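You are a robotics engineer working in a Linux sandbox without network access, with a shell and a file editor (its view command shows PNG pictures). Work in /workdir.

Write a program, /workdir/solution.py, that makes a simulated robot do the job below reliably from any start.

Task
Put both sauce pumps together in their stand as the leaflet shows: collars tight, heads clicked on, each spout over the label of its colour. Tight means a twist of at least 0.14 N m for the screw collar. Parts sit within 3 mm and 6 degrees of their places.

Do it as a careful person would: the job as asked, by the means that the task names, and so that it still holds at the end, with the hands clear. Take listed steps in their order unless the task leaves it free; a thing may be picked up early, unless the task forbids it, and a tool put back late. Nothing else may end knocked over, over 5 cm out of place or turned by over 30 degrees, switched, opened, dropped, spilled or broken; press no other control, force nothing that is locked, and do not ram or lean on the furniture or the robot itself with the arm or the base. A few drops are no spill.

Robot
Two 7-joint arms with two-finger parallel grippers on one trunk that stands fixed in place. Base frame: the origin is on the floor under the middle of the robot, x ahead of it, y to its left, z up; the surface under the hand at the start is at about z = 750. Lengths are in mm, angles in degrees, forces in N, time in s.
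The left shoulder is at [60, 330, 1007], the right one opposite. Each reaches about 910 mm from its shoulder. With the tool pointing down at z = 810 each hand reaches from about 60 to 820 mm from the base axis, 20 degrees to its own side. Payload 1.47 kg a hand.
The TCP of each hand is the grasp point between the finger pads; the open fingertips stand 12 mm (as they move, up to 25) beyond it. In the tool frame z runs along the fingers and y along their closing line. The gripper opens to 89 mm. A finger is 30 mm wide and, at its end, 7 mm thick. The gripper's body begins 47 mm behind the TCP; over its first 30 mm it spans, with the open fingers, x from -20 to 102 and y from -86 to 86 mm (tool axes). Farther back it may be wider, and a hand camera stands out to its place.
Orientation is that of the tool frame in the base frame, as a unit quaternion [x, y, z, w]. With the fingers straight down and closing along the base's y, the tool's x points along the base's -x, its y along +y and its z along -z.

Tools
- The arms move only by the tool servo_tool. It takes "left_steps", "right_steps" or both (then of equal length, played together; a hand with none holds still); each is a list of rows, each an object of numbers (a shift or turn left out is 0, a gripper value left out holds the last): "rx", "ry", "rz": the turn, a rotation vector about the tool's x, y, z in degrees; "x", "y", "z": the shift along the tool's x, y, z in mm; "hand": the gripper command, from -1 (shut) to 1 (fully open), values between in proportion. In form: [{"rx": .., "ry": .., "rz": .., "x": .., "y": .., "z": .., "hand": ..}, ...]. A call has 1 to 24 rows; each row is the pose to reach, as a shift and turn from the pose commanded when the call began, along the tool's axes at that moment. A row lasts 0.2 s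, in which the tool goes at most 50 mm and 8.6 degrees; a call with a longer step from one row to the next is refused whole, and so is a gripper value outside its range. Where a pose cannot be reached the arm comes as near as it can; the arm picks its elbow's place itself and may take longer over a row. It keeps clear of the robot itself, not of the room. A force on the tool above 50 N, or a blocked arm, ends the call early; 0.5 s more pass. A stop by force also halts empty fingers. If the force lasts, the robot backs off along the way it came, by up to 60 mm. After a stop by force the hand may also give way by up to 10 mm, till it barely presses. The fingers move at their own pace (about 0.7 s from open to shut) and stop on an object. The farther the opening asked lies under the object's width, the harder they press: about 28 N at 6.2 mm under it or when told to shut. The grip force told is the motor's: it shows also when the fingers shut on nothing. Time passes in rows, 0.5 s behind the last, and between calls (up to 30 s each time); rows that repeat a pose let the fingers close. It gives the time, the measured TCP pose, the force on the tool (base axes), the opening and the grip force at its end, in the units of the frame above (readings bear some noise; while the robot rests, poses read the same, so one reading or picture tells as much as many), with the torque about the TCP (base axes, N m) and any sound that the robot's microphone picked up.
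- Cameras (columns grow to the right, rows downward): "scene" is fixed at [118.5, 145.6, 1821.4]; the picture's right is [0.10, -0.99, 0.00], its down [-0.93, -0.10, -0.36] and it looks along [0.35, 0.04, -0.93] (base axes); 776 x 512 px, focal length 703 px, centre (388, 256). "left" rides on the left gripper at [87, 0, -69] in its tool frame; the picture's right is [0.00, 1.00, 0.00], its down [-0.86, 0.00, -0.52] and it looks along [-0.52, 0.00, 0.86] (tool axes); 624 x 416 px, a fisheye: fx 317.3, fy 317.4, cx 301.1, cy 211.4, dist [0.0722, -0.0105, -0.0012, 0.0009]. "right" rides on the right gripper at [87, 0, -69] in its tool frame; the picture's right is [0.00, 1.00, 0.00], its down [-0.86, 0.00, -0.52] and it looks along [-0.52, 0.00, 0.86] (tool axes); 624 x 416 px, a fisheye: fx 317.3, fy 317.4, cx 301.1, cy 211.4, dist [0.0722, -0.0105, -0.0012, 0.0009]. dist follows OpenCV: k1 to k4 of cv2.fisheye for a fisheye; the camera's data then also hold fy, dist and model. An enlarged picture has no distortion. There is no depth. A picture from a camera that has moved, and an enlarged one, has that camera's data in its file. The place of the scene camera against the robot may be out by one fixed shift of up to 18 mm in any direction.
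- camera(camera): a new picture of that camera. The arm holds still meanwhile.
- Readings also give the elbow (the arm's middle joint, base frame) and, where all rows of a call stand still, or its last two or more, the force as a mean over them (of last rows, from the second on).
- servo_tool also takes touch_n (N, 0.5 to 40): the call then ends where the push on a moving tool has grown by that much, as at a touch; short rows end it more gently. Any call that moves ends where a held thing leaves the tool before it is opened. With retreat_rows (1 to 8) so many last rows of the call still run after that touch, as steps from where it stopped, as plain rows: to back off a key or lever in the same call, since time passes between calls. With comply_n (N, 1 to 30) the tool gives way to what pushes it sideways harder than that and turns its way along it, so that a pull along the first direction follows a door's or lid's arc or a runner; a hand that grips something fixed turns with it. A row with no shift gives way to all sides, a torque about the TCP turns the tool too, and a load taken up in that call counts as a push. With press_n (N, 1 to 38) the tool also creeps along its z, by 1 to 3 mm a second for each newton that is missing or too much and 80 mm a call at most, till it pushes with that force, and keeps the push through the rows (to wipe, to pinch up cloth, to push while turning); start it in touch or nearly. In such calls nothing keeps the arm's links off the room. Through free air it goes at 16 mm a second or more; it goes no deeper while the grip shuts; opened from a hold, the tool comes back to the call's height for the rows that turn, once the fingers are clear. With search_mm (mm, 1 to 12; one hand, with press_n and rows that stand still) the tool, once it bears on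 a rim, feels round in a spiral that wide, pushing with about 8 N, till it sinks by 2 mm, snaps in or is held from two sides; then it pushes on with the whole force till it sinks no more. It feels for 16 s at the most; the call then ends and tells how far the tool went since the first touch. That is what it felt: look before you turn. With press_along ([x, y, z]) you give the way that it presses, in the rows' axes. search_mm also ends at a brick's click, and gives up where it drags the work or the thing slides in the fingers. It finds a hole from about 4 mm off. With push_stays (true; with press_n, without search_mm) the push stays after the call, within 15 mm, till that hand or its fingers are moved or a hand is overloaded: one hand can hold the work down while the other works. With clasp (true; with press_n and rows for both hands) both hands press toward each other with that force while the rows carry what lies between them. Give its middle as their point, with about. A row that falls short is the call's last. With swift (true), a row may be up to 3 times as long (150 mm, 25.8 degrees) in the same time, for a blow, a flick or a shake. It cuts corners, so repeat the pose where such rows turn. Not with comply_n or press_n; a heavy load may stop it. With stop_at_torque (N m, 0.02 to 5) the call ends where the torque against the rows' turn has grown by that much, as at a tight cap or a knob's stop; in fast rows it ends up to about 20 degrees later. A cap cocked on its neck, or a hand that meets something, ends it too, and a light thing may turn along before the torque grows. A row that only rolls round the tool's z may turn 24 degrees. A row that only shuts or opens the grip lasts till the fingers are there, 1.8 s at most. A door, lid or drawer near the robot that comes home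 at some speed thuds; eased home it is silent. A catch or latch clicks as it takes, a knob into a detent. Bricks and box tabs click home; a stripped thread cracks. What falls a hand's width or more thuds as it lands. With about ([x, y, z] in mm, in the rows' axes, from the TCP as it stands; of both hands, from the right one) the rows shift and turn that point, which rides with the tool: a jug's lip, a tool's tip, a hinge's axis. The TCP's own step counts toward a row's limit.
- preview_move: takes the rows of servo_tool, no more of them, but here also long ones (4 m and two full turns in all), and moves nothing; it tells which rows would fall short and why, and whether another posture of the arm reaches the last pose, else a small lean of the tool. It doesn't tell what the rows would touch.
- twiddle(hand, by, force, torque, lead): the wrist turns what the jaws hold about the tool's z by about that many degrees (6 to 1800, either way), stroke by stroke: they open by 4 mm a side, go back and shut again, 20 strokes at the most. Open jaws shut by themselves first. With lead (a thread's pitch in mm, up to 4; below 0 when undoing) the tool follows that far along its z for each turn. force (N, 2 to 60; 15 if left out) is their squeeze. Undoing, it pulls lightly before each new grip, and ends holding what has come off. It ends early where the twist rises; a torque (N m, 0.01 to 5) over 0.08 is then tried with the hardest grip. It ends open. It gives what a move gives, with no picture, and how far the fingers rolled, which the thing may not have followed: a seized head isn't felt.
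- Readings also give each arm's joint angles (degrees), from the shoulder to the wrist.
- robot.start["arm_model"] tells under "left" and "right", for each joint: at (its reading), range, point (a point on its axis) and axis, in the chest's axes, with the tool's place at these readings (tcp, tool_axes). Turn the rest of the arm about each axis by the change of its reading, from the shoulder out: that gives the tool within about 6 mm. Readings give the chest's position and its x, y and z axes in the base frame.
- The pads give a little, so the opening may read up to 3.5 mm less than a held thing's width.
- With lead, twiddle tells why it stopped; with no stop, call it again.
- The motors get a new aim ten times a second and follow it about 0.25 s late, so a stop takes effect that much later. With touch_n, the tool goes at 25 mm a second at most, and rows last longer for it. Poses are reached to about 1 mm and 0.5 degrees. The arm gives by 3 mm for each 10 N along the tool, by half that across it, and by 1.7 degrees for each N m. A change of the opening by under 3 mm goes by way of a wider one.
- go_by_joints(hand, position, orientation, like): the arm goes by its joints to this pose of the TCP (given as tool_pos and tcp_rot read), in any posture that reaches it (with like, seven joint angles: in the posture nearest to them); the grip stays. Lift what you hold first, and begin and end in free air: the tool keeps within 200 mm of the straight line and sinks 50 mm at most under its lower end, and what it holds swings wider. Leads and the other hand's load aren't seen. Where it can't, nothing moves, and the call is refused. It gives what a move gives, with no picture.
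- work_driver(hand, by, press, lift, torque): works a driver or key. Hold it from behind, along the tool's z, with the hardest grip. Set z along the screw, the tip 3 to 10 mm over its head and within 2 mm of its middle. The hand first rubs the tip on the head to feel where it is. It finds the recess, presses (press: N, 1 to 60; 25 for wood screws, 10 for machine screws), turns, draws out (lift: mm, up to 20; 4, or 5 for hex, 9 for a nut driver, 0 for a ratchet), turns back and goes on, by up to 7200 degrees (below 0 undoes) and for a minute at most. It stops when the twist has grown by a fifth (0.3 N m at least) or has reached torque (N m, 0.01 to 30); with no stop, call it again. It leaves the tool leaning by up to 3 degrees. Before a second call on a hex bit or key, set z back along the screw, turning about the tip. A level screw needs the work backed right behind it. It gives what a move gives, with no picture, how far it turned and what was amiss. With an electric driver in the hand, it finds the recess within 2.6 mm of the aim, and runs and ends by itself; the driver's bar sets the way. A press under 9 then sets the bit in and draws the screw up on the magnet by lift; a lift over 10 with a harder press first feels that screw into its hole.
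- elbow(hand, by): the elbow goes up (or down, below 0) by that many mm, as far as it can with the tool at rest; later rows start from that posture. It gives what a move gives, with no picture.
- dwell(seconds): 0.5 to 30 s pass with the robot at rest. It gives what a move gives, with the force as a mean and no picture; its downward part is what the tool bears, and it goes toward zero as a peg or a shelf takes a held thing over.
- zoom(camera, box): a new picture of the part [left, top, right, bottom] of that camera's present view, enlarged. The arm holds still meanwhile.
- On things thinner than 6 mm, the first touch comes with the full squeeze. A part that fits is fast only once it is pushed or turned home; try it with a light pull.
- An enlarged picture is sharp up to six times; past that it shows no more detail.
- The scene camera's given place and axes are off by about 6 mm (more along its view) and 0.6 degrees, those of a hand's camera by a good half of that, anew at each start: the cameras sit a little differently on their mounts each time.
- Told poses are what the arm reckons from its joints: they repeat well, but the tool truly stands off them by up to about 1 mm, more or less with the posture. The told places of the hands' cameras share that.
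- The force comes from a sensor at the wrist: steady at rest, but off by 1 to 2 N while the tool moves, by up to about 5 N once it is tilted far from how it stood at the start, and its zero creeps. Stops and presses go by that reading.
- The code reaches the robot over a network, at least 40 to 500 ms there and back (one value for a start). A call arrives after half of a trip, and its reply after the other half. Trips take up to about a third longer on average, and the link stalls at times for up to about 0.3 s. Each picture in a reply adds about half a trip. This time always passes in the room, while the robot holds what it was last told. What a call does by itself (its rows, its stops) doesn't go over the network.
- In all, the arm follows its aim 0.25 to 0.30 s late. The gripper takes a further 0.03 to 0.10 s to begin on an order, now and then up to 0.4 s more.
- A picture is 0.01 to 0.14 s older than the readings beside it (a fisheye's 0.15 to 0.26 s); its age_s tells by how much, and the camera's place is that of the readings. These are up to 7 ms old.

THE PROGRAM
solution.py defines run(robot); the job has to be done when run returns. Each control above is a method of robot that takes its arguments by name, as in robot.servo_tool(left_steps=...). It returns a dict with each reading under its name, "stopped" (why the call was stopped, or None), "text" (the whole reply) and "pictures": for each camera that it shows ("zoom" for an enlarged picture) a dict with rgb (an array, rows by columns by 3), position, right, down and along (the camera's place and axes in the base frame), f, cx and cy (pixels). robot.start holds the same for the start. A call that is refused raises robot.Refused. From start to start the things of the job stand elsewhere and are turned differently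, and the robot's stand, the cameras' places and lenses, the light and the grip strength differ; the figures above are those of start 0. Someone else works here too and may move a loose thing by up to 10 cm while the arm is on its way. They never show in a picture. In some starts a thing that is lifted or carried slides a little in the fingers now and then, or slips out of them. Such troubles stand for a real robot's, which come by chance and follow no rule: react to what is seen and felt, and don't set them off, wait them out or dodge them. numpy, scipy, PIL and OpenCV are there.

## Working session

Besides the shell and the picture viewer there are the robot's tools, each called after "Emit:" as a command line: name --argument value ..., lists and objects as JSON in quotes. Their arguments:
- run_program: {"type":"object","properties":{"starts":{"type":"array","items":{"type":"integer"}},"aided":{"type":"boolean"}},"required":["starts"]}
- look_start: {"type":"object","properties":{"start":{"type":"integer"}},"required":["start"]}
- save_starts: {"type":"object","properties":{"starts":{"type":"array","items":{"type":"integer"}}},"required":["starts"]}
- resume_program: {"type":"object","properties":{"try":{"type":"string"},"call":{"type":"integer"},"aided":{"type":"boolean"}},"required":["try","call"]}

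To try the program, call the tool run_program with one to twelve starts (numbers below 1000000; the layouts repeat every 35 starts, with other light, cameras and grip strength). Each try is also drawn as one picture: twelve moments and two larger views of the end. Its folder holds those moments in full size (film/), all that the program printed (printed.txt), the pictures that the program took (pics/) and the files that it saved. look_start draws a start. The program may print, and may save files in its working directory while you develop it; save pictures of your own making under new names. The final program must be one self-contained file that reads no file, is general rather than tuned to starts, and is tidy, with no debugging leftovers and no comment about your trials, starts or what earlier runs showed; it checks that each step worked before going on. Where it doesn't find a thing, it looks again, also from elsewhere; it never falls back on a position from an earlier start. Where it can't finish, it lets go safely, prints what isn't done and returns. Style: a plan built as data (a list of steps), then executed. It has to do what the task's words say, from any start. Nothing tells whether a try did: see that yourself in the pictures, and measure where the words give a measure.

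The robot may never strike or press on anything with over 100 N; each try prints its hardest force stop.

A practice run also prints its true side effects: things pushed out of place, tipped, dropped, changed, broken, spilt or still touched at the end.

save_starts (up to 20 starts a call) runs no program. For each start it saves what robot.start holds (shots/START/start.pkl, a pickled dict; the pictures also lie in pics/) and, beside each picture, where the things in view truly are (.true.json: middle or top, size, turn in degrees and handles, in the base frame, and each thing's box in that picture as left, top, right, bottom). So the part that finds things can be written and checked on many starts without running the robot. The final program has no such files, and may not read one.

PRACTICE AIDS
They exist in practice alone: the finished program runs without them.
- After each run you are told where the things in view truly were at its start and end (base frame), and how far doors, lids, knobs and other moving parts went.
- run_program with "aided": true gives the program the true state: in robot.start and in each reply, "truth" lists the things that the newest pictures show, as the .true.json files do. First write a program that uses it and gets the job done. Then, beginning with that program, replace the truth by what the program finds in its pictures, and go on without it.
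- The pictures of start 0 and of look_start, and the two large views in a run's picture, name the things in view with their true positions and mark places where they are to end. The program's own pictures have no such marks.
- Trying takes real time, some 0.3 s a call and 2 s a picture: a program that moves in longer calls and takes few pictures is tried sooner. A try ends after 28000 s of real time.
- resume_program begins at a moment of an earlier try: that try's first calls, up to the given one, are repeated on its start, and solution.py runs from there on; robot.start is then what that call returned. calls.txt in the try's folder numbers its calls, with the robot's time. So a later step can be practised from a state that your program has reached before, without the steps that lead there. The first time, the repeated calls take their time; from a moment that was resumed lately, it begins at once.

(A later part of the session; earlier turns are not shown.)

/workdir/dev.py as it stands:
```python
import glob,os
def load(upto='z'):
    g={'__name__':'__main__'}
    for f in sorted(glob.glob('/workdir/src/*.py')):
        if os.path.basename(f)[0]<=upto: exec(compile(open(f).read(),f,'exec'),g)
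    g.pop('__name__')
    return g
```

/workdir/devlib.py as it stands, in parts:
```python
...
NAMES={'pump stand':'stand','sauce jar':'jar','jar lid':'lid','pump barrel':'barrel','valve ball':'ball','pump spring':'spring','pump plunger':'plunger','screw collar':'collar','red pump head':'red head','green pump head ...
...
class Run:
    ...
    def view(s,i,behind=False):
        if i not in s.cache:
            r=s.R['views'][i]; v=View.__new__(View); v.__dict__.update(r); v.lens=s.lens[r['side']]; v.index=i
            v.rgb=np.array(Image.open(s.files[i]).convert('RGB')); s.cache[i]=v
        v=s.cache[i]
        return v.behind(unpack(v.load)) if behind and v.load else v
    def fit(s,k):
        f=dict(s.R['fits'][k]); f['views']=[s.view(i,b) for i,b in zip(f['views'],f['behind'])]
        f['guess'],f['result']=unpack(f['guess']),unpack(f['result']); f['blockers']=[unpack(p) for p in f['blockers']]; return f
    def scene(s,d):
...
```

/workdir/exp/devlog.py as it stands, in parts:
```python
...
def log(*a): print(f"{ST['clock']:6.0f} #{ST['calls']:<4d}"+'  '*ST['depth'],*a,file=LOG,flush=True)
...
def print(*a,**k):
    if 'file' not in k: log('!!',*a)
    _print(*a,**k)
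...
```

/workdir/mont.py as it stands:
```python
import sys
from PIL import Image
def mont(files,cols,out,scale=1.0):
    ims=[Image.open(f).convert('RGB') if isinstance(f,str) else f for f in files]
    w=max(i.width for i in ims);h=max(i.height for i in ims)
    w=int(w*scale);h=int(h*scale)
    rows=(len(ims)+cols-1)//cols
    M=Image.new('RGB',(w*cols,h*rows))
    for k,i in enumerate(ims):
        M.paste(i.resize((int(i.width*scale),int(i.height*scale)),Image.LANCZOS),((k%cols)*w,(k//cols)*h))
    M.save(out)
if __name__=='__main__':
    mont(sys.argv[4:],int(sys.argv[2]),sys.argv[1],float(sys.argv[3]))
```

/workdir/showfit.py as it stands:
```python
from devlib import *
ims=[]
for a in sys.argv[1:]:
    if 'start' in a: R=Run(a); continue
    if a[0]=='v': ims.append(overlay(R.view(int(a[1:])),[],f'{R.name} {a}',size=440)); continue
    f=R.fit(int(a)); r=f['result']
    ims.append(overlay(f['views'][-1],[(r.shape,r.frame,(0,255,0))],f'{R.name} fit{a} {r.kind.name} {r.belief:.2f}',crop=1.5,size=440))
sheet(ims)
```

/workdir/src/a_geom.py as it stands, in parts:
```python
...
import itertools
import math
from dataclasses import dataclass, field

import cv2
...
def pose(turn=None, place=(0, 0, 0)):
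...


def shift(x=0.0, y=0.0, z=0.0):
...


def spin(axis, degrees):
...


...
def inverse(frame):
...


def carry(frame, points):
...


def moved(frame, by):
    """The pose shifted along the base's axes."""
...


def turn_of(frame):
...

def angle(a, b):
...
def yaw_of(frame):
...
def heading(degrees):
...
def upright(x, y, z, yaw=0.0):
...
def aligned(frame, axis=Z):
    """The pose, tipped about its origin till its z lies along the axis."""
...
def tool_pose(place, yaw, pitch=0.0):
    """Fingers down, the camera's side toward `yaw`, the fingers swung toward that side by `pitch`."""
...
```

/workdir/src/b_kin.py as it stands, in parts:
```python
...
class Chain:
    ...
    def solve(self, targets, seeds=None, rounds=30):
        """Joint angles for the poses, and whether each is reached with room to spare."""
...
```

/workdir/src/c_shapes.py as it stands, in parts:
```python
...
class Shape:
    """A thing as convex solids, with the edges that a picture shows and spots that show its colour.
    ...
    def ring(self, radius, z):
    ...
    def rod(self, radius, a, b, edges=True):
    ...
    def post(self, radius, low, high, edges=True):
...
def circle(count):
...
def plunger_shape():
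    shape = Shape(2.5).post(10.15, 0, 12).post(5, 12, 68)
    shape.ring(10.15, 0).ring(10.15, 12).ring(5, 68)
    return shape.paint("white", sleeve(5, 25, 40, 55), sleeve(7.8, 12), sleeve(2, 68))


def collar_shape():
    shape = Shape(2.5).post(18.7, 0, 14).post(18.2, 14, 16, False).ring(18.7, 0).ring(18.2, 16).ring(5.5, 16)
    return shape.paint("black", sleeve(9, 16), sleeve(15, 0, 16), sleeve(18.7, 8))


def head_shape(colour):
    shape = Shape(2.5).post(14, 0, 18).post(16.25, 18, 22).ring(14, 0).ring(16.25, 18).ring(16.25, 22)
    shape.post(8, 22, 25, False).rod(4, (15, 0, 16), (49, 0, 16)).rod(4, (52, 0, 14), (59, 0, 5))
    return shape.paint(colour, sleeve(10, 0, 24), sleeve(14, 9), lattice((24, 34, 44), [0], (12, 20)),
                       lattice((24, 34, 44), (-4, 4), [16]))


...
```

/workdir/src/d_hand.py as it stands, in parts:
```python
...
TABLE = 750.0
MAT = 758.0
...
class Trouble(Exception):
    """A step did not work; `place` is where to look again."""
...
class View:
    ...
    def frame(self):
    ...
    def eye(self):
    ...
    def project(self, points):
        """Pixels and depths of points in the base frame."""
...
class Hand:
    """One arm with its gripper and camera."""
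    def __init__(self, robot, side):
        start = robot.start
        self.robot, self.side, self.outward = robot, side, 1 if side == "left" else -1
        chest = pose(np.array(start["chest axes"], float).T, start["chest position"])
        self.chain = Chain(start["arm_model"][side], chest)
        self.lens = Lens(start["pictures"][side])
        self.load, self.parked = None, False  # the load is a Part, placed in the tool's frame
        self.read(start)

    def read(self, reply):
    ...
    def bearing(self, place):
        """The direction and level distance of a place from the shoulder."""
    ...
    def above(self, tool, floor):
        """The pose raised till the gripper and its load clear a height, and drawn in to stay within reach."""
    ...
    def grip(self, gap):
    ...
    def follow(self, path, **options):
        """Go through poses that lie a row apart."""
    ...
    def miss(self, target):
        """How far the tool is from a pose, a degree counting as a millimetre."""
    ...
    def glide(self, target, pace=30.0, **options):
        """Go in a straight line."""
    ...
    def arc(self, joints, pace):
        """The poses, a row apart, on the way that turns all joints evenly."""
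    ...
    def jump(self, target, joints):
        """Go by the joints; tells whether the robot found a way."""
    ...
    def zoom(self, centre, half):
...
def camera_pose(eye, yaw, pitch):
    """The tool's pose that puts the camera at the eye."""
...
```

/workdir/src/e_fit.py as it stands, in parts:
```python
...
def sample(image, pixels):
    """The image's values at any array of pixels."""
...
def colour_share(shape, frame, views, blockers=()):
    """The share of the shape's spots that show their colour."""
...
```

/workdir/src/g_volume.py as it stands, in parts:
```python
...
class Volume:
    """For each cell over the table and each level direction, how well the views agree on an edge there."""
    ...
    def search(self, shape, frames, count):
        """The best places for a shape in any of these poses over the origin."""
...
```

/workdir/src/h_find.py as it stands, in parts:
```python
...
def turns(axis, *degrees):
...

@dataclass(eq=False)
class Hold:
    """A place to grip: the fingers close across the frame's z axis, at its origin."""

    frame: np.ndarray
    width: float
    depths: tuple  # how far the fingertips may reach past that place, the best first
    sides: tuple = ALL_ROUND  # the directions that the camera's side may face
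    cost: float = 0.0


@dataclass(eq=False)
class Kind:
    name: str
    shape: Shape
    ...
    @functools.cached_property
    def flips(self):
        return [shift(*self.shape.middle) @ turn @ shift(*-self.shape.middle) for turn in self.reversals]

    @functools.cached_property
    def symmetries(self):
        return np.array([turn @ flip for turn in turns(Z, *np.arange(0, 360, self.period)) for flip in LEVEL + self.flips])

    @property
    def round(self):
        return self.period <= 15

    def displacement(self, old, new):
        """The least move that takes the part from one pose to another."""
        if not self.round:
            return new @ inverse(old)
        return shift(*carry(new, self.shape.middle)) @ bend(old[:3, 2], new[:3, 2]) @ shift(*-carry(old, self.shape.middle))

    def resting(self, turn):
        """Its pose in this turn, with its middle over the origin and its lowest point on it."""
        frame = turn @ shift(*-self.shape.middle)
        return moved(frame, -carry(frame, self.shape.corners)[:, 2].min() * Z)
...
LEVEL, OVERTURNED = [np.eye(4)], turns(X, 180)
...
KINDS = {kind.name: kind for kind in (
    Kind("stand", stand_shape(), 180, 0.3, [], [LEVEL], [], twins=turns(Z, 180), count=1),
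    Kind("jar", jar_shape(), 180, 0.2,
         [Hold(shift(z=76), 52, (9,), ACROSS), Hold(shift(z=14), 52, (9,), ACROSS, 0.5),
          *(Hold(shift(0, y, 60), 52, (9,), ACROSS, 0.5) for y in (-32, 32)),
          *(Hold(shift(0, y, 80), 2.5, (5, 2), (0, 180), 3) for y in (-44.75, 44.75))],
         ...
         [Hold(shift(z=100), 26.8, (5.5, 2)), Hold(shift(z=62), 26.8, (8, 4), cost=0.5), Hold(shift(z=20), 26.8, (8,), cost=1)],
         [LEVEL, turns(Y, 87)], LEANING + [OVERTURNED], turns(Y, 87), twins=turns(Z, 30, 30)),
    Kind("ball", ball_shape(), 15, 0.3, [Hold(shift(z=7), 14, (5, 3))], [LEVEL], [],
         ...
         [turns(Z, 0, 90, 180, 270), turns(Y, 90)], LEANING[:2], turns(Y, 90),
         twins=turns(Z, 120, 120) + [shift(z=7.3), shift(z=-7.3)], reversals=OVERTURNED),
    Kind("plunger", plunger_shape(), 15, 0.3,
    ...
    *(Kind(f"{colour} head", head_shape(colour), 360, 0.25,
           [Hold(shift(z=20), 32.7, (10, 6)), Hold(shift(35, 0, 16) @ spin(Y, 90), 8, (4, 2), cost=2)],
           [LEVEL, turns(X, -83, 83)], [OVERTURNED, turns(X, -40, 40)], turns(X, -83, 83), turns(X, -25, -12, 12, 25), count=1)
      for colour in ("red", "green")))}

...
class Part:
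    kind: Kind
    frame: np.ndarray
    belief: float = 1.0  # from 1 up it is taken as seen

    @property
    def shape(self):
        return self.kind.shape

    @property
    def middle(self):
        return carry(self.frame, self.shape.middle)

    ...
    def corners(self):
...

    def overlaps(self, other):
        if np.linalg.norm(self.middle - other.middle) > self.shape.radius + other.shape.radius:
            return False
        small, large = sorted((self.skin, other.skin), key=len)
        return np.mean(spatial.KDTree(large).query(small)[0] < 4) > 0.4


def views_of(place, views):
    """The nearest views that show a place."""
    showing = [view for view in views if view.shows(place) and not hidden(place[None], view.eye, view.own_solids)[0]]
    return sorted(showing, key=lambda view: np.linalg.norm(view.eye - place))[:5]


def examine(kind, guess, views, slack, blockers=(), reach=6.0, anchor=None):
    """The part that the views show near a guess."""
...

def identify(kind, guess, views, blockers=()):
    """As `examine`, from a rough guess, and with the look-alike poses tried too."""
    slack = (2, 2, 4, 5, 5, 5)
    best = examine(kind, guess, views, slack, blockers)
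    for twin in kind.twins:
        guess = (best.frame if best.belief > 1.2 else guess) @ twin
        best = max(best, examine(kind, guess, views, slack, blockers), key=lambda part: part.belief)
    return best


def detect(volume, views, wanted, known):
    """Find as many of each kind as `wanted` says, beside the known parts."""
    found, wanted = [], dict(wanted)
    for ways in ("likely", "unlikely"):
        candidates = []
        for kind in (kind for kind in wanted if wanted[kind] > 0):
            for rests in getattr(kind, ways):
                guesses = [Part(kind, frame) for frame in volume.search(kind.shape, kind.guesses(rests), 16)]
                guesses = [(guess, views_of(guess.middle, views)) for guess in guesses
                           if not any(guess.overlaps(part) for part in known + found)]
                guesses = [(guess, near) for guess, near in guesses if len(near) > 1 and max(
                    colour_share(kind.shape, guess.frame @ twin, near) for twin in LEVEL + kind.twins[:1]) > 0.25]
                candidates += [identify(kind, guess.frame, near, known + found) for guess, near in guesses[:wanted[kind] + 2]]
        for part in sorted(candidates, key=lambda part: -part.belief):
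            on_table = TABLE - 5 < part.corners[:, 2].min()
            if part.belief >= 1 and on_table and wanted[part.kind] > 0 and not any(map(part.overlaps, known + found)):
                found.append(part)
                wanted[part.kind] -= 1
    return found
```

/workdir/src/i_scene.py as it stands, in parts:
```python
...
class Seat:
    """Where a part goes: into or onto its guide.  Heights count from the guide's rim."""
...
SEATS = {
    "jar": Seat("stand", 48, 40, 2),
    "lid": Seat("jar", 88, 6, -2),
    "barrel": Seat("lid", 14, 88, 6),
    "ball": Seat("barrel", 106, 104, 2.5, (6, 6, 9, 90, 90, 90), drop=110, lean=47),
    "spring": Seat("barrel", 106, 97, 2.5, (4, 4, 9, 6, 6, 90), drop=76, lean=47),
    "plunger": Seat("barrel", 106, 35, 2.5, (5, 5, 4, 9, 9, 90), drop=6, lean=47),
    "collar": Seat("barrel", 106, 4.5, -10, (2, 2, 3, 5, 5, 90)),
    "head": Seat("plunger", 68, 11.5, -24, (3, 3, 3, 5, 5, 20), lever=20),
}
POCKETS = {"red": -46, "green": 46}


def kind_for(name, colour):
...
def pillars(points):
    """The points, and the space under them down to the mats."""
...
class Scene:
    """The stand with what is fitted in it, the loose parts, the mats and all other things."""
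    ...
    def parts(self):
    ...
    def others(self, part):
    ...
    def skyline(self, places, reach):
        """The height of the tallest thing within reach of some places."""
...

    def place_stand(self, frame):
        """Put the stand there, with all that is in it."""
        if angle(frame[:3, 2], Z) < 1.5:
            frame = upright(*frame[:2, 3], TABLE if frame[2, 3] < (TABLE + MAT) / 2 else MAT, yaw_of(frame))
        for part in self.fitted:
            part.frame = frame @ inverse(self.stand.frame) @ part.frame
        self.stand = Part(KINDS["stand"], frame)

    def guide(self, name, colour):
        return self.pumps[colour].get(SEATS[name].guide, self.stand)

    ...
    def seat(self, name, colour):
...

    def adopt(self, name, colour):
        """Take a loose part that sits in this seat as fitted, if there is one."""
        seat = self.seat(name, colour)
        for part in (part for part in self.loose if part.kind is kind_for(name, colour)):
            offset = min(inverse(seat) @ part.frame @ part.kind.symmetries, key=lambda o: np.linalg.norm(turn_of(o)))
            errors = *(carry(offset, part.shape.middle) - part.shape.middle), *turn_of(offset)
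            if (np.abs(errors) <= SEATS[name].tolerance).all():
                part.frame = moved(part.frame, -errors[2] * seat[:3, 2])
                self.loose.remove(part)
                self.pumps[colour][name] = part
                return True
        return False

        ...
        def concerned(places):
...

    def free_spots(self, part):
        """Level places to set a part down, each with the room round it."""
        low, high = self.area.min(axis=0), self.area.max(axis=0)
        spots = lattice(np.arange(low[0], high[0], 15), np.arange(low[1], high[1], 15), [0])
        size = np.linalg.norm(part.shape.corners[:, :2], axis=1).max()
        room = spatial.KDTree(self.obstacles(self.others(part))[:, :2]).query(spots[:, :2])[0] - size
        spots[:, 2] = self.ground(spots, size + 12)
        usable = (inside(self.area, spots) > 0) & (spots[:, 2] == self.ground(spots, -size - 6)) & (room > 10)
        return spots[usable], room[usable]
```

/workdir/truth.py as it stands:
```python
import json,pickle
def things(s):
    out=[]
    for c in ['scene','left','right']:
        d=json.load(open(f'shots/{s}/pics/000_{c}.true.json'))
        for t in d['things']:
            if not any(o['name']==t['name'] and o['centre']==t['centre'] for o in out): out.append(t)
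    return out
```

View /workdir/v/a.png

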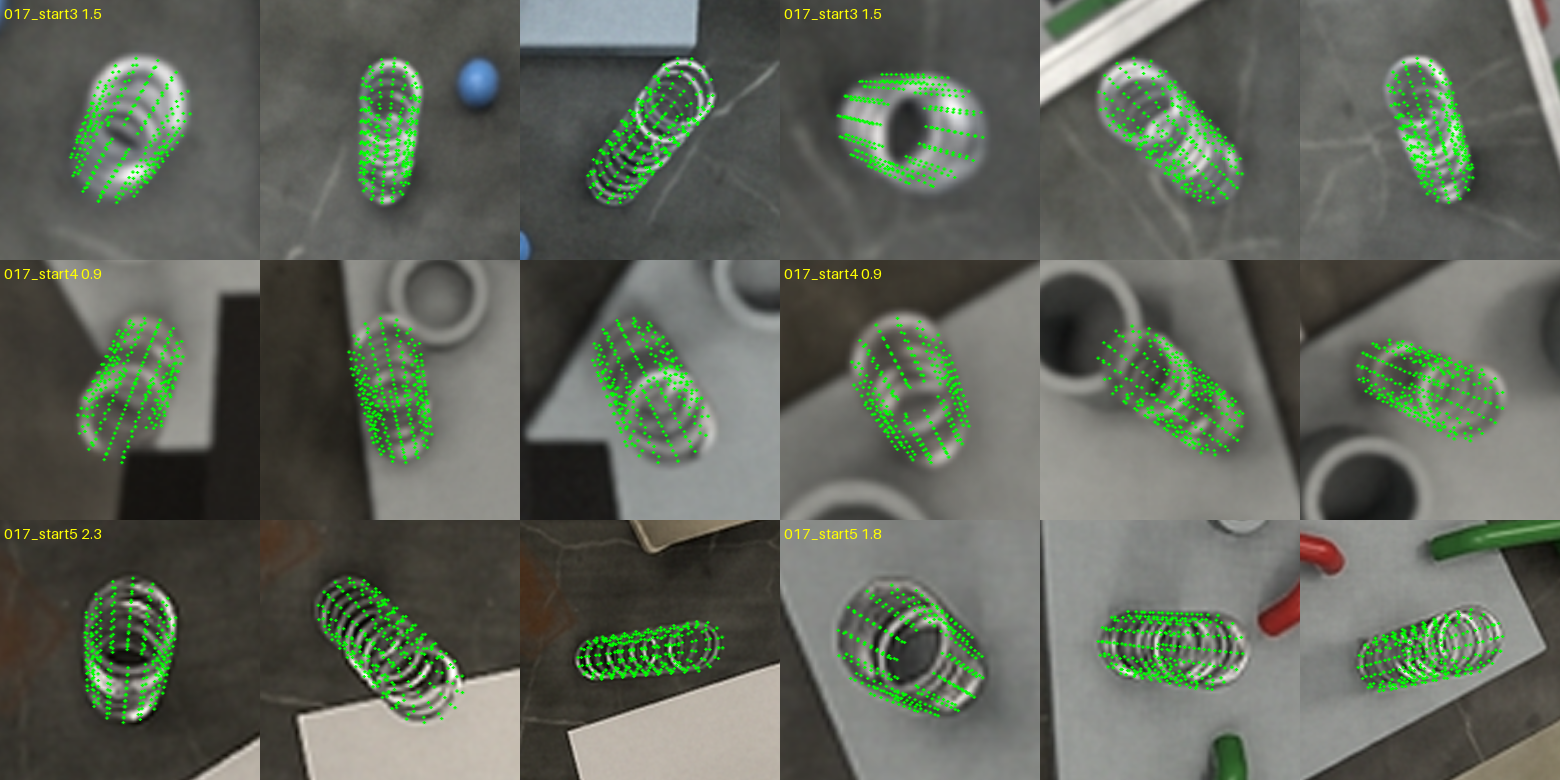

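```bash
cd /workdir && grep -h " fit[0-9]" runs/017_start[345]/log.txt | python3 -c "
import sys,re,collections,numpy as np
D=collections.defaultdict(list)
for l in sys.stdin:
    m=re.search(r'v\d+ ((?:held )?[a-z ]+) b=([\d.-]+)',l); D[m.group(1)].append(float(m.group(2)))
for k,v in sorted(D.items()): print(k,len(v),np.round(np.percentile(v,[0,10,50,100]),1))
"
cat > t_peek2.py <<'EOF'
from devlib import *
import re
COIL=Shape(1.5).ring(9.3,61.5).ring(8.1,61.5)
MOUTH=Shape(1.5).ring(11.3,106).ring(13.4,106)
for run in sys.argv[1:]:
    R=Run(run); L=open(f'runs/{run}/log.txt').read().split('\n'); n=0
    for l in L:
        m=re.search(r'#(\d+)\s+peek (\w+)',l)
        if m:
            c=int(m.group(1)); i=next(i for i,v in enumerate(R.R['views']) if v['call']>c); v=R.view(i)
            S=R.scene(next(s for s in R.R['states'] if s['call']>c)['scene'])
            b=min((S.pumps[k]['barrel'] for k in POCKETS),key=lambda p:np.linalg.norm(p.middle-v.eye))
            p=examine(b.kind,b.frame,[v],(1.5,1.5,.4,.3,.3,1),S.others(b),4,aligned(b.frame)@shift(z=106))
            fr=aligned(p.frame@shift(z=106))
            def col(pts): return np.median(sample(v.rgb,v.project(carry(fr,pts))[0]).reshape(-1,3),axis=0)
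            prof=[col(r*circle(24)) for r in (2,4,5,6,7,8,9)]; fl=col(12.3*circle(24))
            f2,sc=fit(COIL,fr@shift(z=-97),[v],(1,1,1,.1,.1,.1),(),3)
            print(run,m.group(2),round(p.belief,1),'rim',fl,'blue',np.array([np.log((q[2]+5)/(q[0]+5))-np.log((fl[2]+5)/(fl[0]+5)) for q in prof]),prof[3],'coil',round(sc,2),(inverse(fr)@f2)[:3,3])
EOF
python3 t_peek2.py 017_start3 017_start4 017_start5
```

```text
ball 12 [2.4 2.4 2.8 3.2]
barrel 74 [2.2 2.5 2.9 3.3]
collar 42 [0.9 1.7 2.1 2.6]
green head 12 [2.6 2.6 2.7 2.9]
held ball 12 [2.  2.1 2.2 2.5]
held barrel 12 [2.4 2.5 2.7 3.1]
held collar 20 [2.1 2.2 2.5 2.7]
held green head 12 [2.4 2.5 2.6 2.7]
held jar 12 [2.1 2.2 2.3 3.8]
held lid 12 [2.5 2.8 3.  3.2]
held plunger 12 [1.2 1.4 1.8 2.2]
held red head 6 [1.  1.3 1.7 2. ]
held spring 12 [2.7 3.1 3.3 3.5]
jar 30 [1.3 2.1 2.5 3.2]
lid 30 [2.7 2.8 3.2 4. ]
plunger 56 [0.  0.8 2.3 2.7]
red head 10 [1.8 2.  2.2 3.4]
spring 12 [2.3 2.4 2.9 3.3]
stand 12 [1.9 2.  2.3 2.6]Traceback (most recent call last):
  File "/workdir/t_peek2.py", line 17, in <module>
    f2,sc=fit(COIL,fr@shift(z=-97),[v],(1,1,1,.1,.1,.1),(),3)
          ~~~^^^^^^^^^^^^^^^^^^^^^^^^^^^^^^^^^^^^^^^^^^^^^^^^
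  File "/workdir/src/e_fit.py", line 116, in fit
    anchor = shift(*carry(guess, shape.middle)) if anchor is None else anchor
                                 ^^^^^^^^^^^^
    val = self.func(instance)
  File "/workdir/src/c_shapes.py", line 75, in middle
    return (self.skin.min(axis=0) + self.skin.max(axis=0)) / 2
            ~~~~~~~~~~~~~^^^^^^^^
    return umr_minimum(a, axis, None, out, keepdims, initial, where)
ValueError: zero-size array to reduction operation minimum which has no identity
```

```bash
cd /workdir && sed -i 's/^COIL=.*/COIL=Shape(1.5).post(0.1,61,62,False).ring(9.3,61.5).ring(8.1,61.5)/' t_peek2.py && python3 t_peek2.py 017_start3 017_start4 017_start5; grep -h -E " fit[0-9].* (plunger|collar|jar) b=(0|1\.[0-4])" runs/017_start[345]/log.txt | cut -c1-150 | tr -s ' '
```

```text
017_start3 ball 2.9 rim [227.5 236.5 245. ] blue [0.51 0.43 0.98 1.   0.99 0.93 0.76] [12.  26.5 44.5] coil -0.07 [ -0.18   0.94 -96.98]
017_start3 ball 3.0 rim [227. 236. 246.] blue [0.52 0.75 0.93 0.94 0.92 0.98 0.82] [14.  29.5 47.5] coil -0.09 [  1.11  -0.53 -96.98]
017_start3 spring 2.9 rim [225.  232.5 242. ] blue [0.44 0.64 0.38 0.47 0.1  0.12 0.15] [21.  32.5 39.5] coil 0.56 [ -0.76  -0.43 -97.06]
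017_start3 spring 3.0 rim [225.5 234.  244.5] blue [0.44 0.47 0.47 0.37 0.07 0.14 0.1 ] [19.  27.5 32.5] coil 0.56 [  0.48   0.26 -97.08]
017_start4 ball 3.0 rim [177.  177.5 178.5] blue [0.33 0.15 0.93 0.97 0.98 1.   0.78] [10. 22. 35.] coil -0.06 [  1.27  -0.09 -96.95]
017_start4 ball 3.0 rim [199.  200.  199.5] blue [0.37 0.17 0.92 0.96 0.99 1.   0.77] [12.  25.5 39.5] coil 0.01 [  0.53  -0.91 -96.96]
017_start4 spring 2.9 rim [176.5 177.  176.5] blue [ 0.3   0.32  0.54  0.87 -0.01  0.17  0.06] [13.  26.5 38. ] coil 0.58 [  0.23  -0.55 -97.07]
017_start4 spring 2.9 rim [200.5 202.  202.5] blue [0.21 0.32 0.49 0.32 0.01 0.07 0.09] [17.  21.  25.5] coil 0.44 [ -0.06  -0.69 -97.11]
017_start5 ball 2.6 rim [206.5 204.  199.5] blue [0.64 0.64 0.98 0.95 0.91 0.97 0.73] [10.  21.5 32.5] coil -0.06 [ -0.84  -0.42 -96.93]
017_start5 ball 2.5 rim [176.5 173.  170. ] blue [0.55 0.21 0.89 0.96 0.88 0.95 0.53] [ 6.5 15.  24. ] coil -0.01 [  1.01  -0.3  -96.99]
017_start5 spring 2.5 rim [177.  173.5 170.5] blue [0.47 0.38 0.52 0.25 0.1  0.08 0.05] [11.5 12.  15.5] coil 0.57 [ -0.39   0.56 -97.08]
017_start5 spring 2.6 rim [202.  199.5 196.5] blue [0.41 0.38 0.45 0.51 0.04 0.06 0.04] [17.5 21.5 31.5] coil 0.06 [ -0.29  -0.09 -97.02]
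 676 #411 fit89 v81 collar b=1.49 d=[-0.4 0.4 0.2] r=[ 0.1 -0.4 -0. ] tilt 0.9 err [-0.3 -0.4 0.4] truetilt 0
 774 #421 fit91 v83 collar b=1.41 d=[-1.7 2.1 0.7] r=[-0.3 -1. -0. ] tilt 0.5 err [-0.3 0. 0.3] truetilt 0
 807 #442 fit99 v87 plunger b=1.23 d=[-0.3 0.2 -0. ] r=[-0.2 -0.4 0. ] tilt 3.1 err [-2.6 3.3 0.3] truetilt 1
 867 #480 fit104 v90 plunger b=0.76 d=[-0.4 0.9 -0. ] r=[-1.1 -0.4 -0. ] tilt 4.2 err [-2.9 4.2 0.2] truetilt 1
 870 #483 fit107 v91 plunger b=0.88 d=[-0. 0.1 -0. ] r=[-0.2 -0. -0. ] tilt 4.4 err [-2.9 4.3 0.2] truetilt 1
 928 #522 fit112 v94 plunger b=0.68 d=[-0. -0.1 -0. ] r=[-0.1 0.2 -0. ] tilt 4.4 err [-2.9 4.3 0.2] truetilt 1
 931 #525 fit115 v95 plunger b=0.64 d=[-0.1 -0.1 -0. ] r=[-0.1 0.1 -0. ] tilt 4.4 err [-3. 4.2 0.2] truetilt 1
 989 #563 fit120 v98 plunger b=0.88 d=[-0.1 0.4 -0. ] r=[-0.5 -0.1 -0. ] tilt 4.9 err [-3.2 3.6 0.2] truetilt 1
 991 #566 fit123 v99 plunger b=0.87 d=[-0.8 -0.5 -0. ] r=[-0.8 1. -0.1] tilt 5.5 err [-4. 3.1 0.2] truetilt 1
 1051 #604 fit128 v102 plunger b=0.80 d=[-0.5 -0.1 -0. ] r=[ 0.1 -0.6 0.1] tilt 5.5 err [-4.5 3.9 0.2] truetilt 1
 1053 #607 fit131 v103 plunger b=0.90 d=[ 0. 0.1 -0. ] r=[-0. -0.1 0. ] tilt 5.5 err [-4.5 4. 0.2] truetilt 1
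 1098 #637 fit133 v105 collar b=0.90 d=[ 0. -0. -0.1] r=[ 0. -0.1 -0. ] tilt 1.9 err [ 17.2 -53.2 -0.3] truetilt 0
 417 #169 fit19 v42 jar b=1.27 d=[-0.2 -0.1 -0.1] r=[0. 0.1 0.1] tilt 0.1 err [-0.3 -0.5 -0.7] truetilt 0
 1675 #709 fit75 v176 held plunger b=1.45 d=[ 0.5 -1.5 0.2] r=[-1.3 -0.8 0. ] tilt 1.4 err [-0.2 -0.2 -0.1] truetilt 1
 1682 #712 fit77 v177 held plunger b=1.43 d=[-0.2 0.5 -0.1] r=[ 0.4 0.3 -0. ] tilt 0.2 err [-0.3 -0.8 -0.4] truetilt 2
 2095 #828 fit109 v198 plunger b=1.38 d=[-0.1 0. -0. ] r=[-0.2 0.1 -0. ] tilt 1.9 err [ 1. -1.3 -1. ] truetilt 2
 2242 #908 fit118 v210 plunger b=0.00 d=[ 1.4 0.8 -0. ] r=[-0.8 1.5 -0.1] tilt 3.0 err [ 2.8 0.2 -52. ] truetilt 1
 631 #356 fit68 v70 held plunger b=1.16 d=[-0. 0.5 0.2] r=[ 0.5 -0.1 -0. ] tilt 0.8 err [-0.7 1.3 -2. ] truetilt 1
 634 #359 fit70 v71 held plunger b=1.42 d=[-0.1 0.1 0.2] r=[ 0. -0.1 0. ] tilt 0.3 err [-0.7 1.1 -1.5] truetilt 1
```

```bash
cd /workdir && python3 showfit.py 017_start5 66 67 68 70 74 77 79 114
```

```text
(no output)
```

View /workdir/v/a.png

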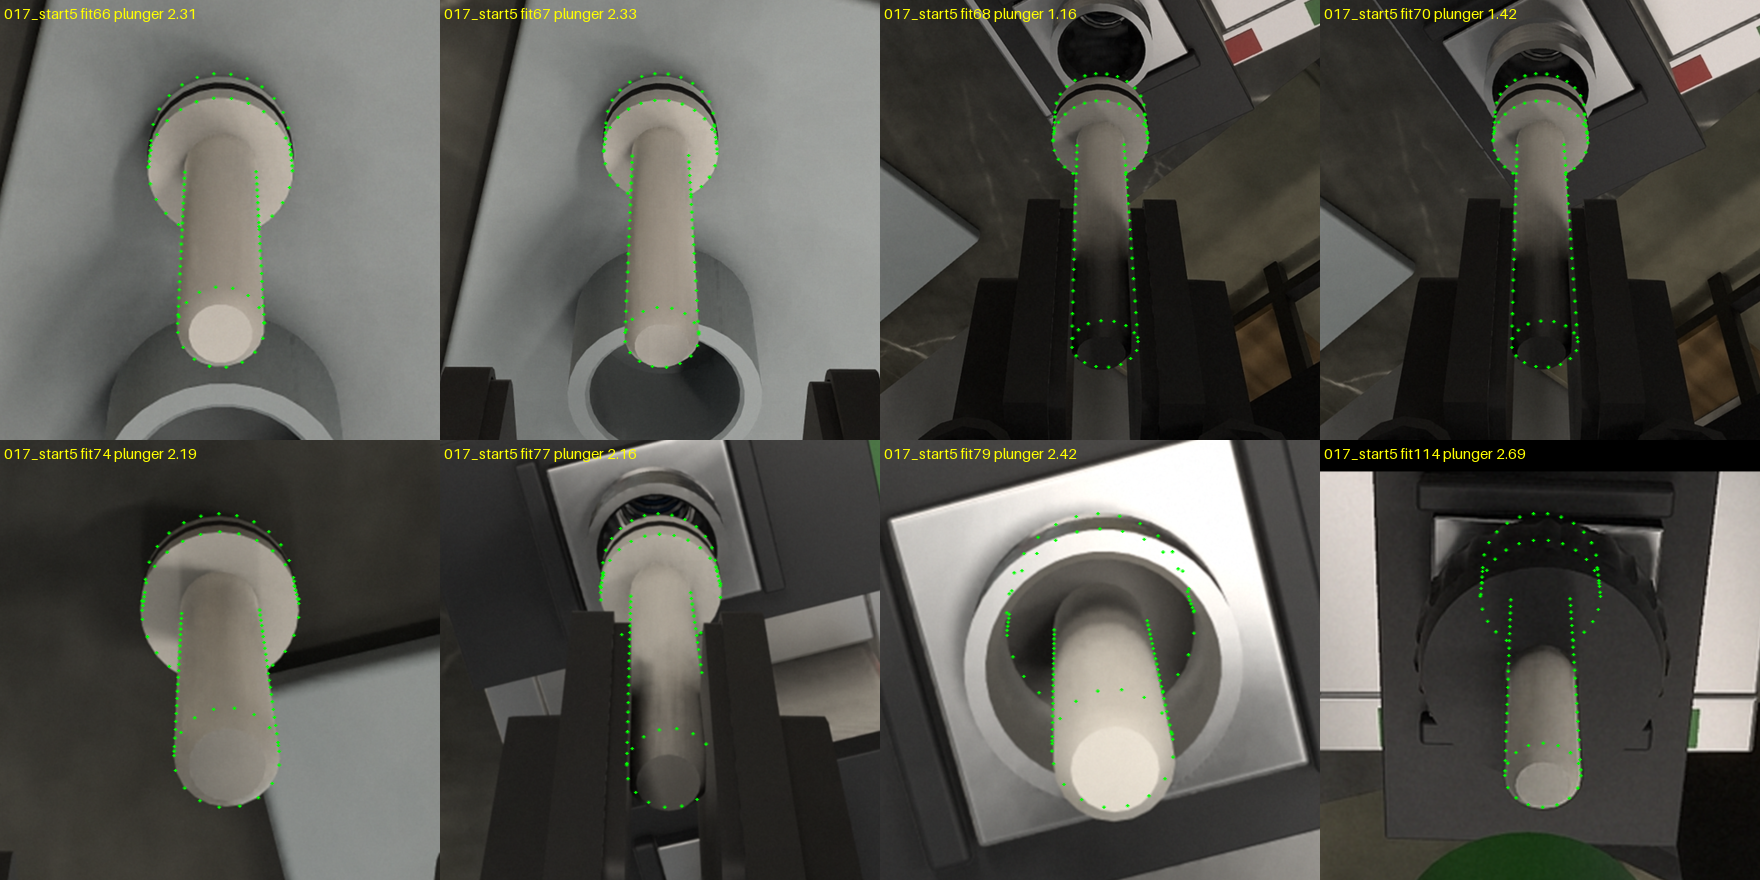

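```bash
cd /workdir && cat > t_plu.py <<'EOF'
from devlib import *
def plu(p):
    rp,z0,b0,b1,z1,rs,zc,rt=p
    s=Shape(2).post(rp,z0,z1).post(rs,12,zc).post(rt,zc,68,False)
    return s.ring(rp,z0).ring(rp,b0).ring(rp,b1).ring(rp,z1).ring(rs,zc).ring(rt,68)
cases=[]
for run in ('017_start3','017_start4','017_start5'):
    R=Run(run)
    for k,f in enumerate(R.R['fits']):
        if f['guess'][0]=='plunger' and not f['held'] and len(f['views'])==2 and f['result'][1][2,3]<770:
            F=R.fit(k); fr=F['result'].frame
            print(run,k,fr[:3,3],F['result'].tilt)
            cases.append((F['views'],upright(*fr[:2,3],758 if fr[2,3]>754 else 750,yaw_of(fr))))
def score(p):
    s=plu(p); return np.array([fit(s,g,V,(1.5,1.5,.3,.1,.1,.1),(),3)[1] for V,g in cases])
p=np.array([10.15,.5,4.5,7.5,12,5,66.8,3.8]); best=score(p); print(best)
for step in (1,.5,.25):
    for i in range(len(p)):
        for sg in (1,-1):
            while True:
                q=p.copy(); q[i]+=sg*step*[.3,1,1,1,1,.2,1,.4][i]; sc=score(q)
                if sc.mean()>best.mean()+2e-3: p,best=q,sc
                else: break
    print(p,best)
EOF
python3 t_plu.py
```

```text
017_start3 67 [ 393.31 -122.7   756.84] 1.5222367142214237
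017_start3 74 [ 456.47 -216.52  756.9 ] 1.3489019990154905
017_start4 67 [412.68  96.06 749.93] 1.6277814963422632
017_start4 74 [ 427.54 -277.07  749.83] 0.6151561817152926
017_start5 67 [ 656.56 -252.41  755.84] 0.9404000811274714
017_start5 74 [700.69 -46.16 748.98] 0.6379222552712187
[0.61 0.59 0.71 0.68 0.69 0.61]
[10.15  2.5   5.5   7.5  12.    5.   65.8   3.8 ] [0.65 0.64 0.76 0.71 0.72 0.62]
[10.15  2.5   5.5   7.5  12.    5.   65.8   3.8 ] [0.65 0.64 0.76 0.71 0.72 0.62]
[10.15  2.5   5.5   7.5  12.    5.   65.8   3.8 ] [0.65 0.64 0.76 0.71 0.72 0.62]
```

```bash
cd /workdir && cp -r src src_v3 && python3 - <<'EOF'
import re
def sub(f,a,b,n=1):
    s=open(f).read(); assert s.count(a)>=1,(f,a); open(f,'w').write(s.replace(a,b) if n==0 else s.replace(a,b,n))
sub('src/c_shapes.py','''    shape = Shape(2.5).post(10.15, 0, 12).post(5, 12, 68)
    shape.ring(10.15, 0).ring(10.15, 12).ring(5, 68)
''','''    shape = Shape(2.5).post(8.5, 0, 2.5, False).post(10.15, 2.5, 12).post(5, 12, 66).post(3.8, 66, 68, False)
    shape.ring(10.15, 2.5).ring(10.15, 7.5).ring(10.15, 12).ring(5, 66).ring(3.8, 68)
''')
sub('src/c_shapes.py','''    shape = Shape(2.5).post(14, 0, 18).post(16.25, 18, 22).ring(14, 0).ring(16.25, 18).ring(16.25, 22)
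    shape.post(8, 22, 25, False).rod(4, (15, 0, 16), (49, 0, 16)).rod(4, (52, 0, 14), (59, 0, 5))
''','''    shape = Shape(2.5).post(13.9, 0, 19).post(16.45, 19, 23).ring(13.9, 0).ring(16.45, 19).ring(16.45, 23)
    shape.post(8, 23, 25, False).rod(4.05, (15, 0, 16), (49, 0, 16)).rod(4.05, (52, 0, 14), (59.5, 0, 5))
''')
# kinds
sub('src/h_find.py','twins=turns(Z, 30, 30))','twins=turns(Z, -30, 30))')
sub('src/h_find.py','twins=turns(Z, 120, 120) + [shift(z=7.3), shift(z=-7.3)]','twins=turns(Z, -120, 120) + [shift(z=-7.3), shift(z=7.3)]')
sub('src/h_find.py','''           [Hold(shift(z=20), 32.7, (10, 6)), Hold(shift(35, 0, 16) @ spin(Y, 90), 8, (4, 2), cost=2)],
           [LEVEL, turns(X, -83, 83)], [OVERTURNED, turns(X, -40, 40)], turns(X, -83, 83), turns(X, -25, -12, 12, 25), count=1)
''','''           [Hold(shift(z=21), 32.9, (10, 6), (-15, 0, 15, 165, 180, 195)),
            Hold(shift(35, 0, 16) @ spin(Y, 90), 8, (4, 2), cost=2)],
           [LEVEL, turns(X, -83, 83)], [OVERTURNED, turns(X, -40, 40)], turns(X, -83, 83), turns(X, -25, -12, 12, 25),
           twins=turns(Z, -10, 10), count=1)
''')
sub('src/h_find.py','''    best = examine(kind, guess, views, slack, blockers)
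    for twin in kind.twins:
        guess = (best.frame if best.belief > 1.2 else guess) @ twin
        best = max(best, examine(kind, guess, views, slack, blockers), key=lambda part: part.belief)
    return best
''','''    first = examine(kind, guess, views, slack, blockers)
    guess = first.frame if first.belief > 1.2 else guess
    return max([first] + [examine(kind, guess @ twin, views, slack, blockers) for twin in kind.twins], key=belief_of)
''')
sub('src/h_find.py','''def views_of(place, views):''','''@dataclass(eq=False)
class Load(Part):
    """A part in the fingers; its frame is given in the tool's."""

    grasp: np.ndarray = None  # the tool's pose in the part's frame, as planned
    width: float = 0.0
    origin: np.ndarray = None  # the pose that it was taken from


belief_of = operator.attrgetter("belief")
POSSIBLE, SEEN, PLAIN = 0.55, 1.0, 1.5  # beliefs: worth a closer look, enough from near by, enough from afar


def views_of(place, views):''')
sub('src/h_find.py','    belief: float = 1.0  # from 1 up it is taken as seen\n','    belief: float = 1.0\n')
s=open('src/h_find.py').read()
s=s[:s.index('def detect(')]+'''def detect(volume, views, wanted, known, hints=()):
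    """Look for as many of each kind as `wanted` says, beside the known parts.

    Gives those plainly seen, and the doubtful ones, the likeliest first.
    """
    found, wanted, candidates = [], dict(wanted), list(hints)
    for ways in ("likely", "unlikely"):
        for kind in (kind for kind in wanted if wanted[kind] > 0):
            for rests in getattr(kind, ways):
                guesses = [Part(kind, frame) for frame in volume.search(kind.shape, kind.guesses(rests), 16)]
                guesses = [(guess, views_of(guess.middle, views)) for guess in guesses
                           if not any(guess.overlaps(part) for part in known + found)]
                guesses = [(guess, near) for guess, near in guesses if len(near) > 1 and max(
                    colour_share(kind.shape, guess.frame @ twin, near) for twin in LEVEL + kind.twins[:1]) > 0.25]
                candidates += [identify(kind, guess.frame, near, known + found) for guess, near in guesses[:wanted[kind] + 2]]
        candidates = sorted((part for part in candidates if part.belief >= POSSIBLE and part.corners[:, 2].min() > TABLE - 6),
                            key=belief_of, reverse=True)
        for part in candidates:
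            if part.belief >= PLAIN and wanted.get(part.kind) and not any(map(part.overlaps, known + found)):
                found.append(part)
                wanted[part.kind] -= 1
    return found, [part for part in candidates if wanted.get(part.kind) and not any(map(part.overlaps, known + found))]
'''
open('src/h_find.py','w').write(s)
sub('src/a_geom.py','import math\n','import math\nimport operator\n')
sub('src/d_hand.py','        self.load, self.parked = None, False  # the load is a Part, placed in the tool\'s frame\n','        self.load, self.parked = None, False\n')
EOF
cat > t_det2.py <<'EOF'
from devlib import *
for run in sys.argv[1:]:
    R=Run(run.split(':')[0]); sc=R.R['scenes'][int(run.split(':')[1])]; V=[R.view(i) for i in sc['views']]
    T=[dict(t,name=NAMES[t['name']]) for t in things(int(R.name.split('start')[1])%35) if t['name'] in NAMES]
    eyes=np.array([v.eye[:2] for v in V]); t0=time.time(); vol=Volume(V,eyes.min(0)-200,eyes.max(0)+200); t1=time.time()
    st,_=detect(vol,V,{KINDS['stand']:1},[])
    F,D=detect(vol,V,{k:k.count for k in KINDS.values() if k.name!='stand'},st)
    def d(p):
        c=[np.linalg.norm(p.middle-t['centre']) for t in T if t['name']==p.kind.name]; return f"{p.kind.name[:5]}:{p.belief:.1f}(t{p.tilt:.0f}){'' if c and min(c)<8 else '?'}"
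    print(run,f'{t1-t0:.0f}s {time.time()-t1:.0f}s',' '.join(map(d,st+F)),'\n   doubtful',' '.join(map(d,D)))
EOF
python3 t_det2.py 017_start3:1 017_start4:1 017_start5:1
```

```text
017_start3:1 6s 36s stand:2.1(t0) jar:2.7(t0) jar:2.7(t7) lid:2.5(t2) red h:2.5(t0) ball:2.5(t0) green:2.4(t2)? lid:2.1(t3) ball:2.0(t0) colla:1.9(t2) sprin:1.6(t0) sprin:1.5(t1) barre:1.5(t0) colla:1.9(t175) 
   doubtful plung:1.4(t0) barre:1.3(t0) plung:1.2(t0) plung:0.7(t5)? plung:0.7(t14)? barre:0.7(t16)? plung:0.7(t15)? plung:0.7(t15)? plung:0.6(t5)? barre:0.6(t14)? plung:0.6(t93)? barre:0.6(t175)? plung:0.6(t15)? barre:0.6(t13)? barre:0.6(t89)? plung:0.6(t103)?
017_start4:1 9s 62s stand:2.1(t0) jar:2.6(t0) jar:2.6(t0) green:2.3(t1)? red h:2.2(t2) ball:2.2(t0) ball:1.9(t0) colla:1.8(t5) barre:1.7(t0) colla:1.7(t0) plung:1.6(t0) lid:1.6(t5) plung:1.5(t0) 
   doubtful barre:1.5(t1) lid:1.4(t180) lid:1.4(t10) lid:1.3(t5) lid:1.3(t15) barre:1.0(t12)? sprin:0.9(t35)? sprin:0.9(t2) sprin:0.9(t35)? sprin:0.9(t8)? sprin:0.9(t2) barre:0.9(t14)? barre:0.8(t12)? lid:0.8(t2)? barre:0.8(t87)? sprin:0.8(t5) lid:0.8(t6)? barre:0.8(t89)? sprin:0.8(t6)? sprin:0.6(t14)? barre:0.6(t86)? barre:0.6(t121)? lid:0.6(t21)? lid:0.6(t23)?
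017_start5:1 8s 31s stand:2.2(t0) red h:2.9(t1) green:2.9(t5)? jar:2.8(t0) sprin:2.5(t0) ball:2.4(t0) ball:2.3(t0) barre:2.3(t0) colla:2.2(t1) lid:2.2(t8) lid:2.1(t8) colla:2.1(t1) barre:2.0(t0) plung:1.9(t0) sprin:1.8(t1) plung:1.7(t0) jar:2.6(t179) 
   doubtful 
```

```bash
cd /workdir && python3 - <<'EOF'
def sub(f,a,b,n=1):
    s=open(f).read(); assert s.count(a)>=1,(f,a); open(f,'w').write(s.replace(a,b) if n==0 else s.replace(a,b,n))
def cut(f,start,end,new):
    s=open(f).read(); i=s.index(start); j=s.index(end,i) if end else len(s); open(f,'w').write(s[:i]+new+s[j:])
sub('src/c_shapes.py','''    shape = Shape(2.5).post(18.7, 0, 14).post(18.2, 14, 16, False).ring(18.7, 0).ring(18.2, 16).ring(5.5, 16)
''','''    shape = Shape(2.5).post(18.7, 0, 14).post(18.2, 14, 16, False)
    shape.ring(18.7, 0).ring(14, 0).ring(18.2, 16).ring(5.5, 16)
''')
sub('src/h_find.py','''    def overlaps(self, other):''','''    @property
    def merit(self):
        """The belief, in favour of standing upright."""
        return self.belief * (1.15 if self.tilt < 3 else 1)

    def overlaps(self, other):''')
sub('src/h_find.py','''belief_of = operator.attrgetter("belief")
''','''by_merit = operator.attrgetter("merit")
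''')
cut('src/h_find.py','def identify(',None,'''def identify(kind, guess, views, blockers=()):
    """As `examine`, from a rough guess, and with the look-alike poses tried too."""
    slack = (2, 2, 4, 5, 5, 5)
    first = examine(kind, guess, views, slack, blockers)
    guess = first.frame if first.belief > 1.2 else guess
    rivals = [examine(kind, guess @ twin, views, slack, blockers) for twin in kind.twins]
    best = max([first] + rivals, key=by_merit)
    if best.tilt > 3 and abs(best.frame[2, 2]) > 0.9:
        standing = shift(*best.middle) @ spin(Z, yaw_of(best.frame)) @ shift(*-kind.shape.middle)
        best = max(best, examine(kind, standing, views, (2, 2, 4, 0.5, 0.5, 5), blockers), key=by_merit)
    return best


def candidates(volume, views, kind, rests, count, known):
    """The likeliest places of a kind of part, resting in one of these ways, beside the known parts."""
    guesses = [Part(kind, frame) for frame in volume.search(kind.shape, kind.guesses(rests), 16)]
    guesses = [(guess, views_of(guess.middle, views)) for guess in guesses if not any(map(guess.overlaps, known))]
    guesses = [(guess, near) for guess, near in guesses if len(near) > 1 and max(
        colour_share(kind.shape, guess.frame @ twin, near) for twin in LEVEL + kind.twins[:1]) > 0.25]
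    return [identify(kind, guess.frame, near, known) for guess, near in guesses[:count]]
''')
cut('src/i_scene.py','    def place_stand(','    def guide(','''    def place_stand(self, frame):
        """Put the stand there, with all that is in it."""
        if angle(frame[:3, 2], Z) < 1.5:
            frame = upright(*frame[:2, 3], TABLE if frame[2, 3] < (TABLE + MAT) / 2 else MAT, yaw_of(frame))
        self.stand = self.stand or Part(KINDS["stand"], frame)
        move = frame @ inverse(self.stand.frame)
        for part in self.assembly:
            part.frame = move @ part.frame

''')
cut('src/i_scene.py','    def adopt(','    def free_spots(','''    def open_seats(self):
        """A part in the first empty seat of each pump."""
        names = {colour: [name for name in SEATS if name not in pump] for colour, pump in self.pumps.items()}
        return [Part(kind_for(left[0], colour), self.seat(left[0], colour)) for colour, left in names.items() if left]

    def misfit(self, part, name, colour):
        """How far a part is shifted and turned from a seat."""
        offset = min(inverse(self.seat(name, colour)) @ part.frame @ part.kind.symmetries,
                     key=lambda offset: np.linalg.norm(turn_of(offset)))
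        return np.array([*(carry(offset, part.shape.middle[2] * Z) - part.shape.middle[2] * Z), *turn_of(offset)])

    def install(self, part, name, colour):
        """Take a loose part as fitted, at its seat's height."""
        part.frame = moved(part.frame, -self.misfit(part, name, colour)[2] * self.stand.frame[:3, 2])
        self.loose.remove(part)
        self.pumps[colour][name] = part

    def renew_clutter(self, cloud, concerned):
        """Take the points that belong to no part as the other things, in the area concerned."""
        for part in self.parts:
            cloud = cloud[spatial.KDTree(part.skin).query(cloud)[0] > 8]
        self.clutter = np.vstack([self.clutter[~concerned(self.clutter)], pillars(cloud[concerned(cloud)])])

''')
sub('src/i_scene.py','(3, 3, 3, 5, 5, 20), lever=20)','(3, 3, 3, 5, 5, 180), lever=20)')
sub('src/i_scene.py','''    "ball": Seat("barrel", 106, 104, 2.5, (6, 6, 9, 90, 90, 90), drop=110, lean=47),
    "spring": Seat("barrel", 106, 97, 2.5, (4, 4, 9, 6, 6, 90), drop=76, lean=47),
''','''    "ball": Seat("barrel", 106, 104, 2.5, drop=110, lean=47),
    "spring": Seat("barrel", 106, 97, 2.5, drop=76, lean=47),
''')
sub('src/i_scene.py','''POCKETS = {"red": -46, "green": 46}
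''','''POCKETS = {"red": -46, "green": 46}
SUNK = ("ball", "spring")  # the parts that end out of sight in the barrel
''')
EOF
cat > src/k_skills.py <<'EOF'


# ---------------------------------------------------------------- moving about and looking

class Worker:
    """The robot with what it knows of the scene."""

    def __init__(self, robot):
        self.robot, self.scene = robot, Scene()
        self.hands = [Hand(robot, "left"), Hand(robot, "right")]
        self.chance = np.random.default_rng(1)

    def travel(self, hand, target):
        """Bring the tool to a pose over the top of everything, with the other arm out of the way."""
        for other in self.hands:
            if other is not hand and not other.parked:
                self.park(other)
        self.cross(hand, target)

    def cross(self, hand, target):
        hand.parked = False
        joints = hand.chain.solve(target)[0][0]
        floor = self.scene.skyline(hand.arc(joints, 30)[:, :3, 3], 130) + (25 if hand.load else 60)
        start, end = hand.above(hand.pose, floor), hand.above(target, floor)
        if hand.miss(start) > 3:
            hand.glide(start)
        joints = hand.chain.solve(end, joints)[0][0]
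        if hand.load or not hand.jump(end, joints):
            hand.follow([hand.above(tool, floor) for tool in hand.arc(joints, 30)])
        if hand.miss(target) > 3:
            hand.glide(target)
        if hand.miss(target) > 15:
            raise Trouble(f"the {hand.side} arm fell short of its aim")

    def park(self, hand):
        side = 55 * hand.outward
        self.cross(hand, tool_pose(hand.chain.shoulder + 330 * heading(side) + 110 * Z, side - 90 * hand.outward))
        hand.parked = True

    def viewpoint(self, hand, eye, ways):
        """The first of some ways to put the camera at the eye that the arm reaches well, or None."""
        tools = np.array([camera_pose(eye, hand.bearing(eye)[0] + turn, pitch) for turn, pitch in ways])
        reached = hand.chain.solve(tools)[1]
        reached &= [hand.bearing(carry(tool, -330 * Z))[1] > 230 for tool in tools]
        return tools[reached.argmax()] if reached.any() else None

    def view_from(self, eyes):
        """Wide pictures downward from near these places."""
        views, nearest = [], [min(self.hands, key=lambda hand: hand.bearing(eye)[1]) for eye in eyes]
        for hand in sorted(self.hands, key=lambda hand: hand.parked):
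            waiting = [eye for eye, other in zip(eyes, nearest) if other is hand]
            while waiting:
                eye = waiting.pop(np.linalg.norm(np.array(waiting) - hand.pose[:3, 3], axis=1).argmin())
                side = 1 if len(views) // 2 % 2 else -1
                ways = [(side * turn, pitch) for turn, pitch in ((60, 25), (90, 20), (120, 15), (40, 25), (20, 30), (0, 40))]
                tools = (self.viewpoint(hand, eye - back * heading(hand.bearing(eye)[0]), ways) for back in (0, 50, 100))
                tool = next((tool for tool in tools if tool is not None), None)
                if tool is not None:
                    self.travel(hand, hand.above(tool, self.scene.skyline(tool[None, :3, 3], 130) + 30))
                    if hand.gap > 5:
                        hand.grip(0)
                    views.append(hand.zoom((0, -0.2), 0.8))
        return views

    def close_ups(self, points):
        """Enlarged pictures of some points, from either side."""
        views, centre = [], points.mean(axis=0)
        hand = min(self.hands, key=lambda hand: hand.bearing(centre)[1] + 150 * hand.parked * (hand.bearing(centre)[1] > 0)
                   + max(0, hand.bearing(centre)[1] - 650) * 3)
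        for side in (-1, 1):
            ways = ((65, 10), (90, 10), (45, 15), (30, 25), (20, 35))
            yaws = [hand.bearing(centre)[0] + side * turn for turn, _ in ways]
            tools = [camera_pose(centre * (1, 1, 0) - 120 * heading(yaw) * np.cos(np.radians(90 * (pitch > 20)))
                                 + 1060 * Z, yaw, pitch) for yaw, (_, pitch) in zip(yaws, ways)]
        return views
EOF
```

```text
(no output)
```

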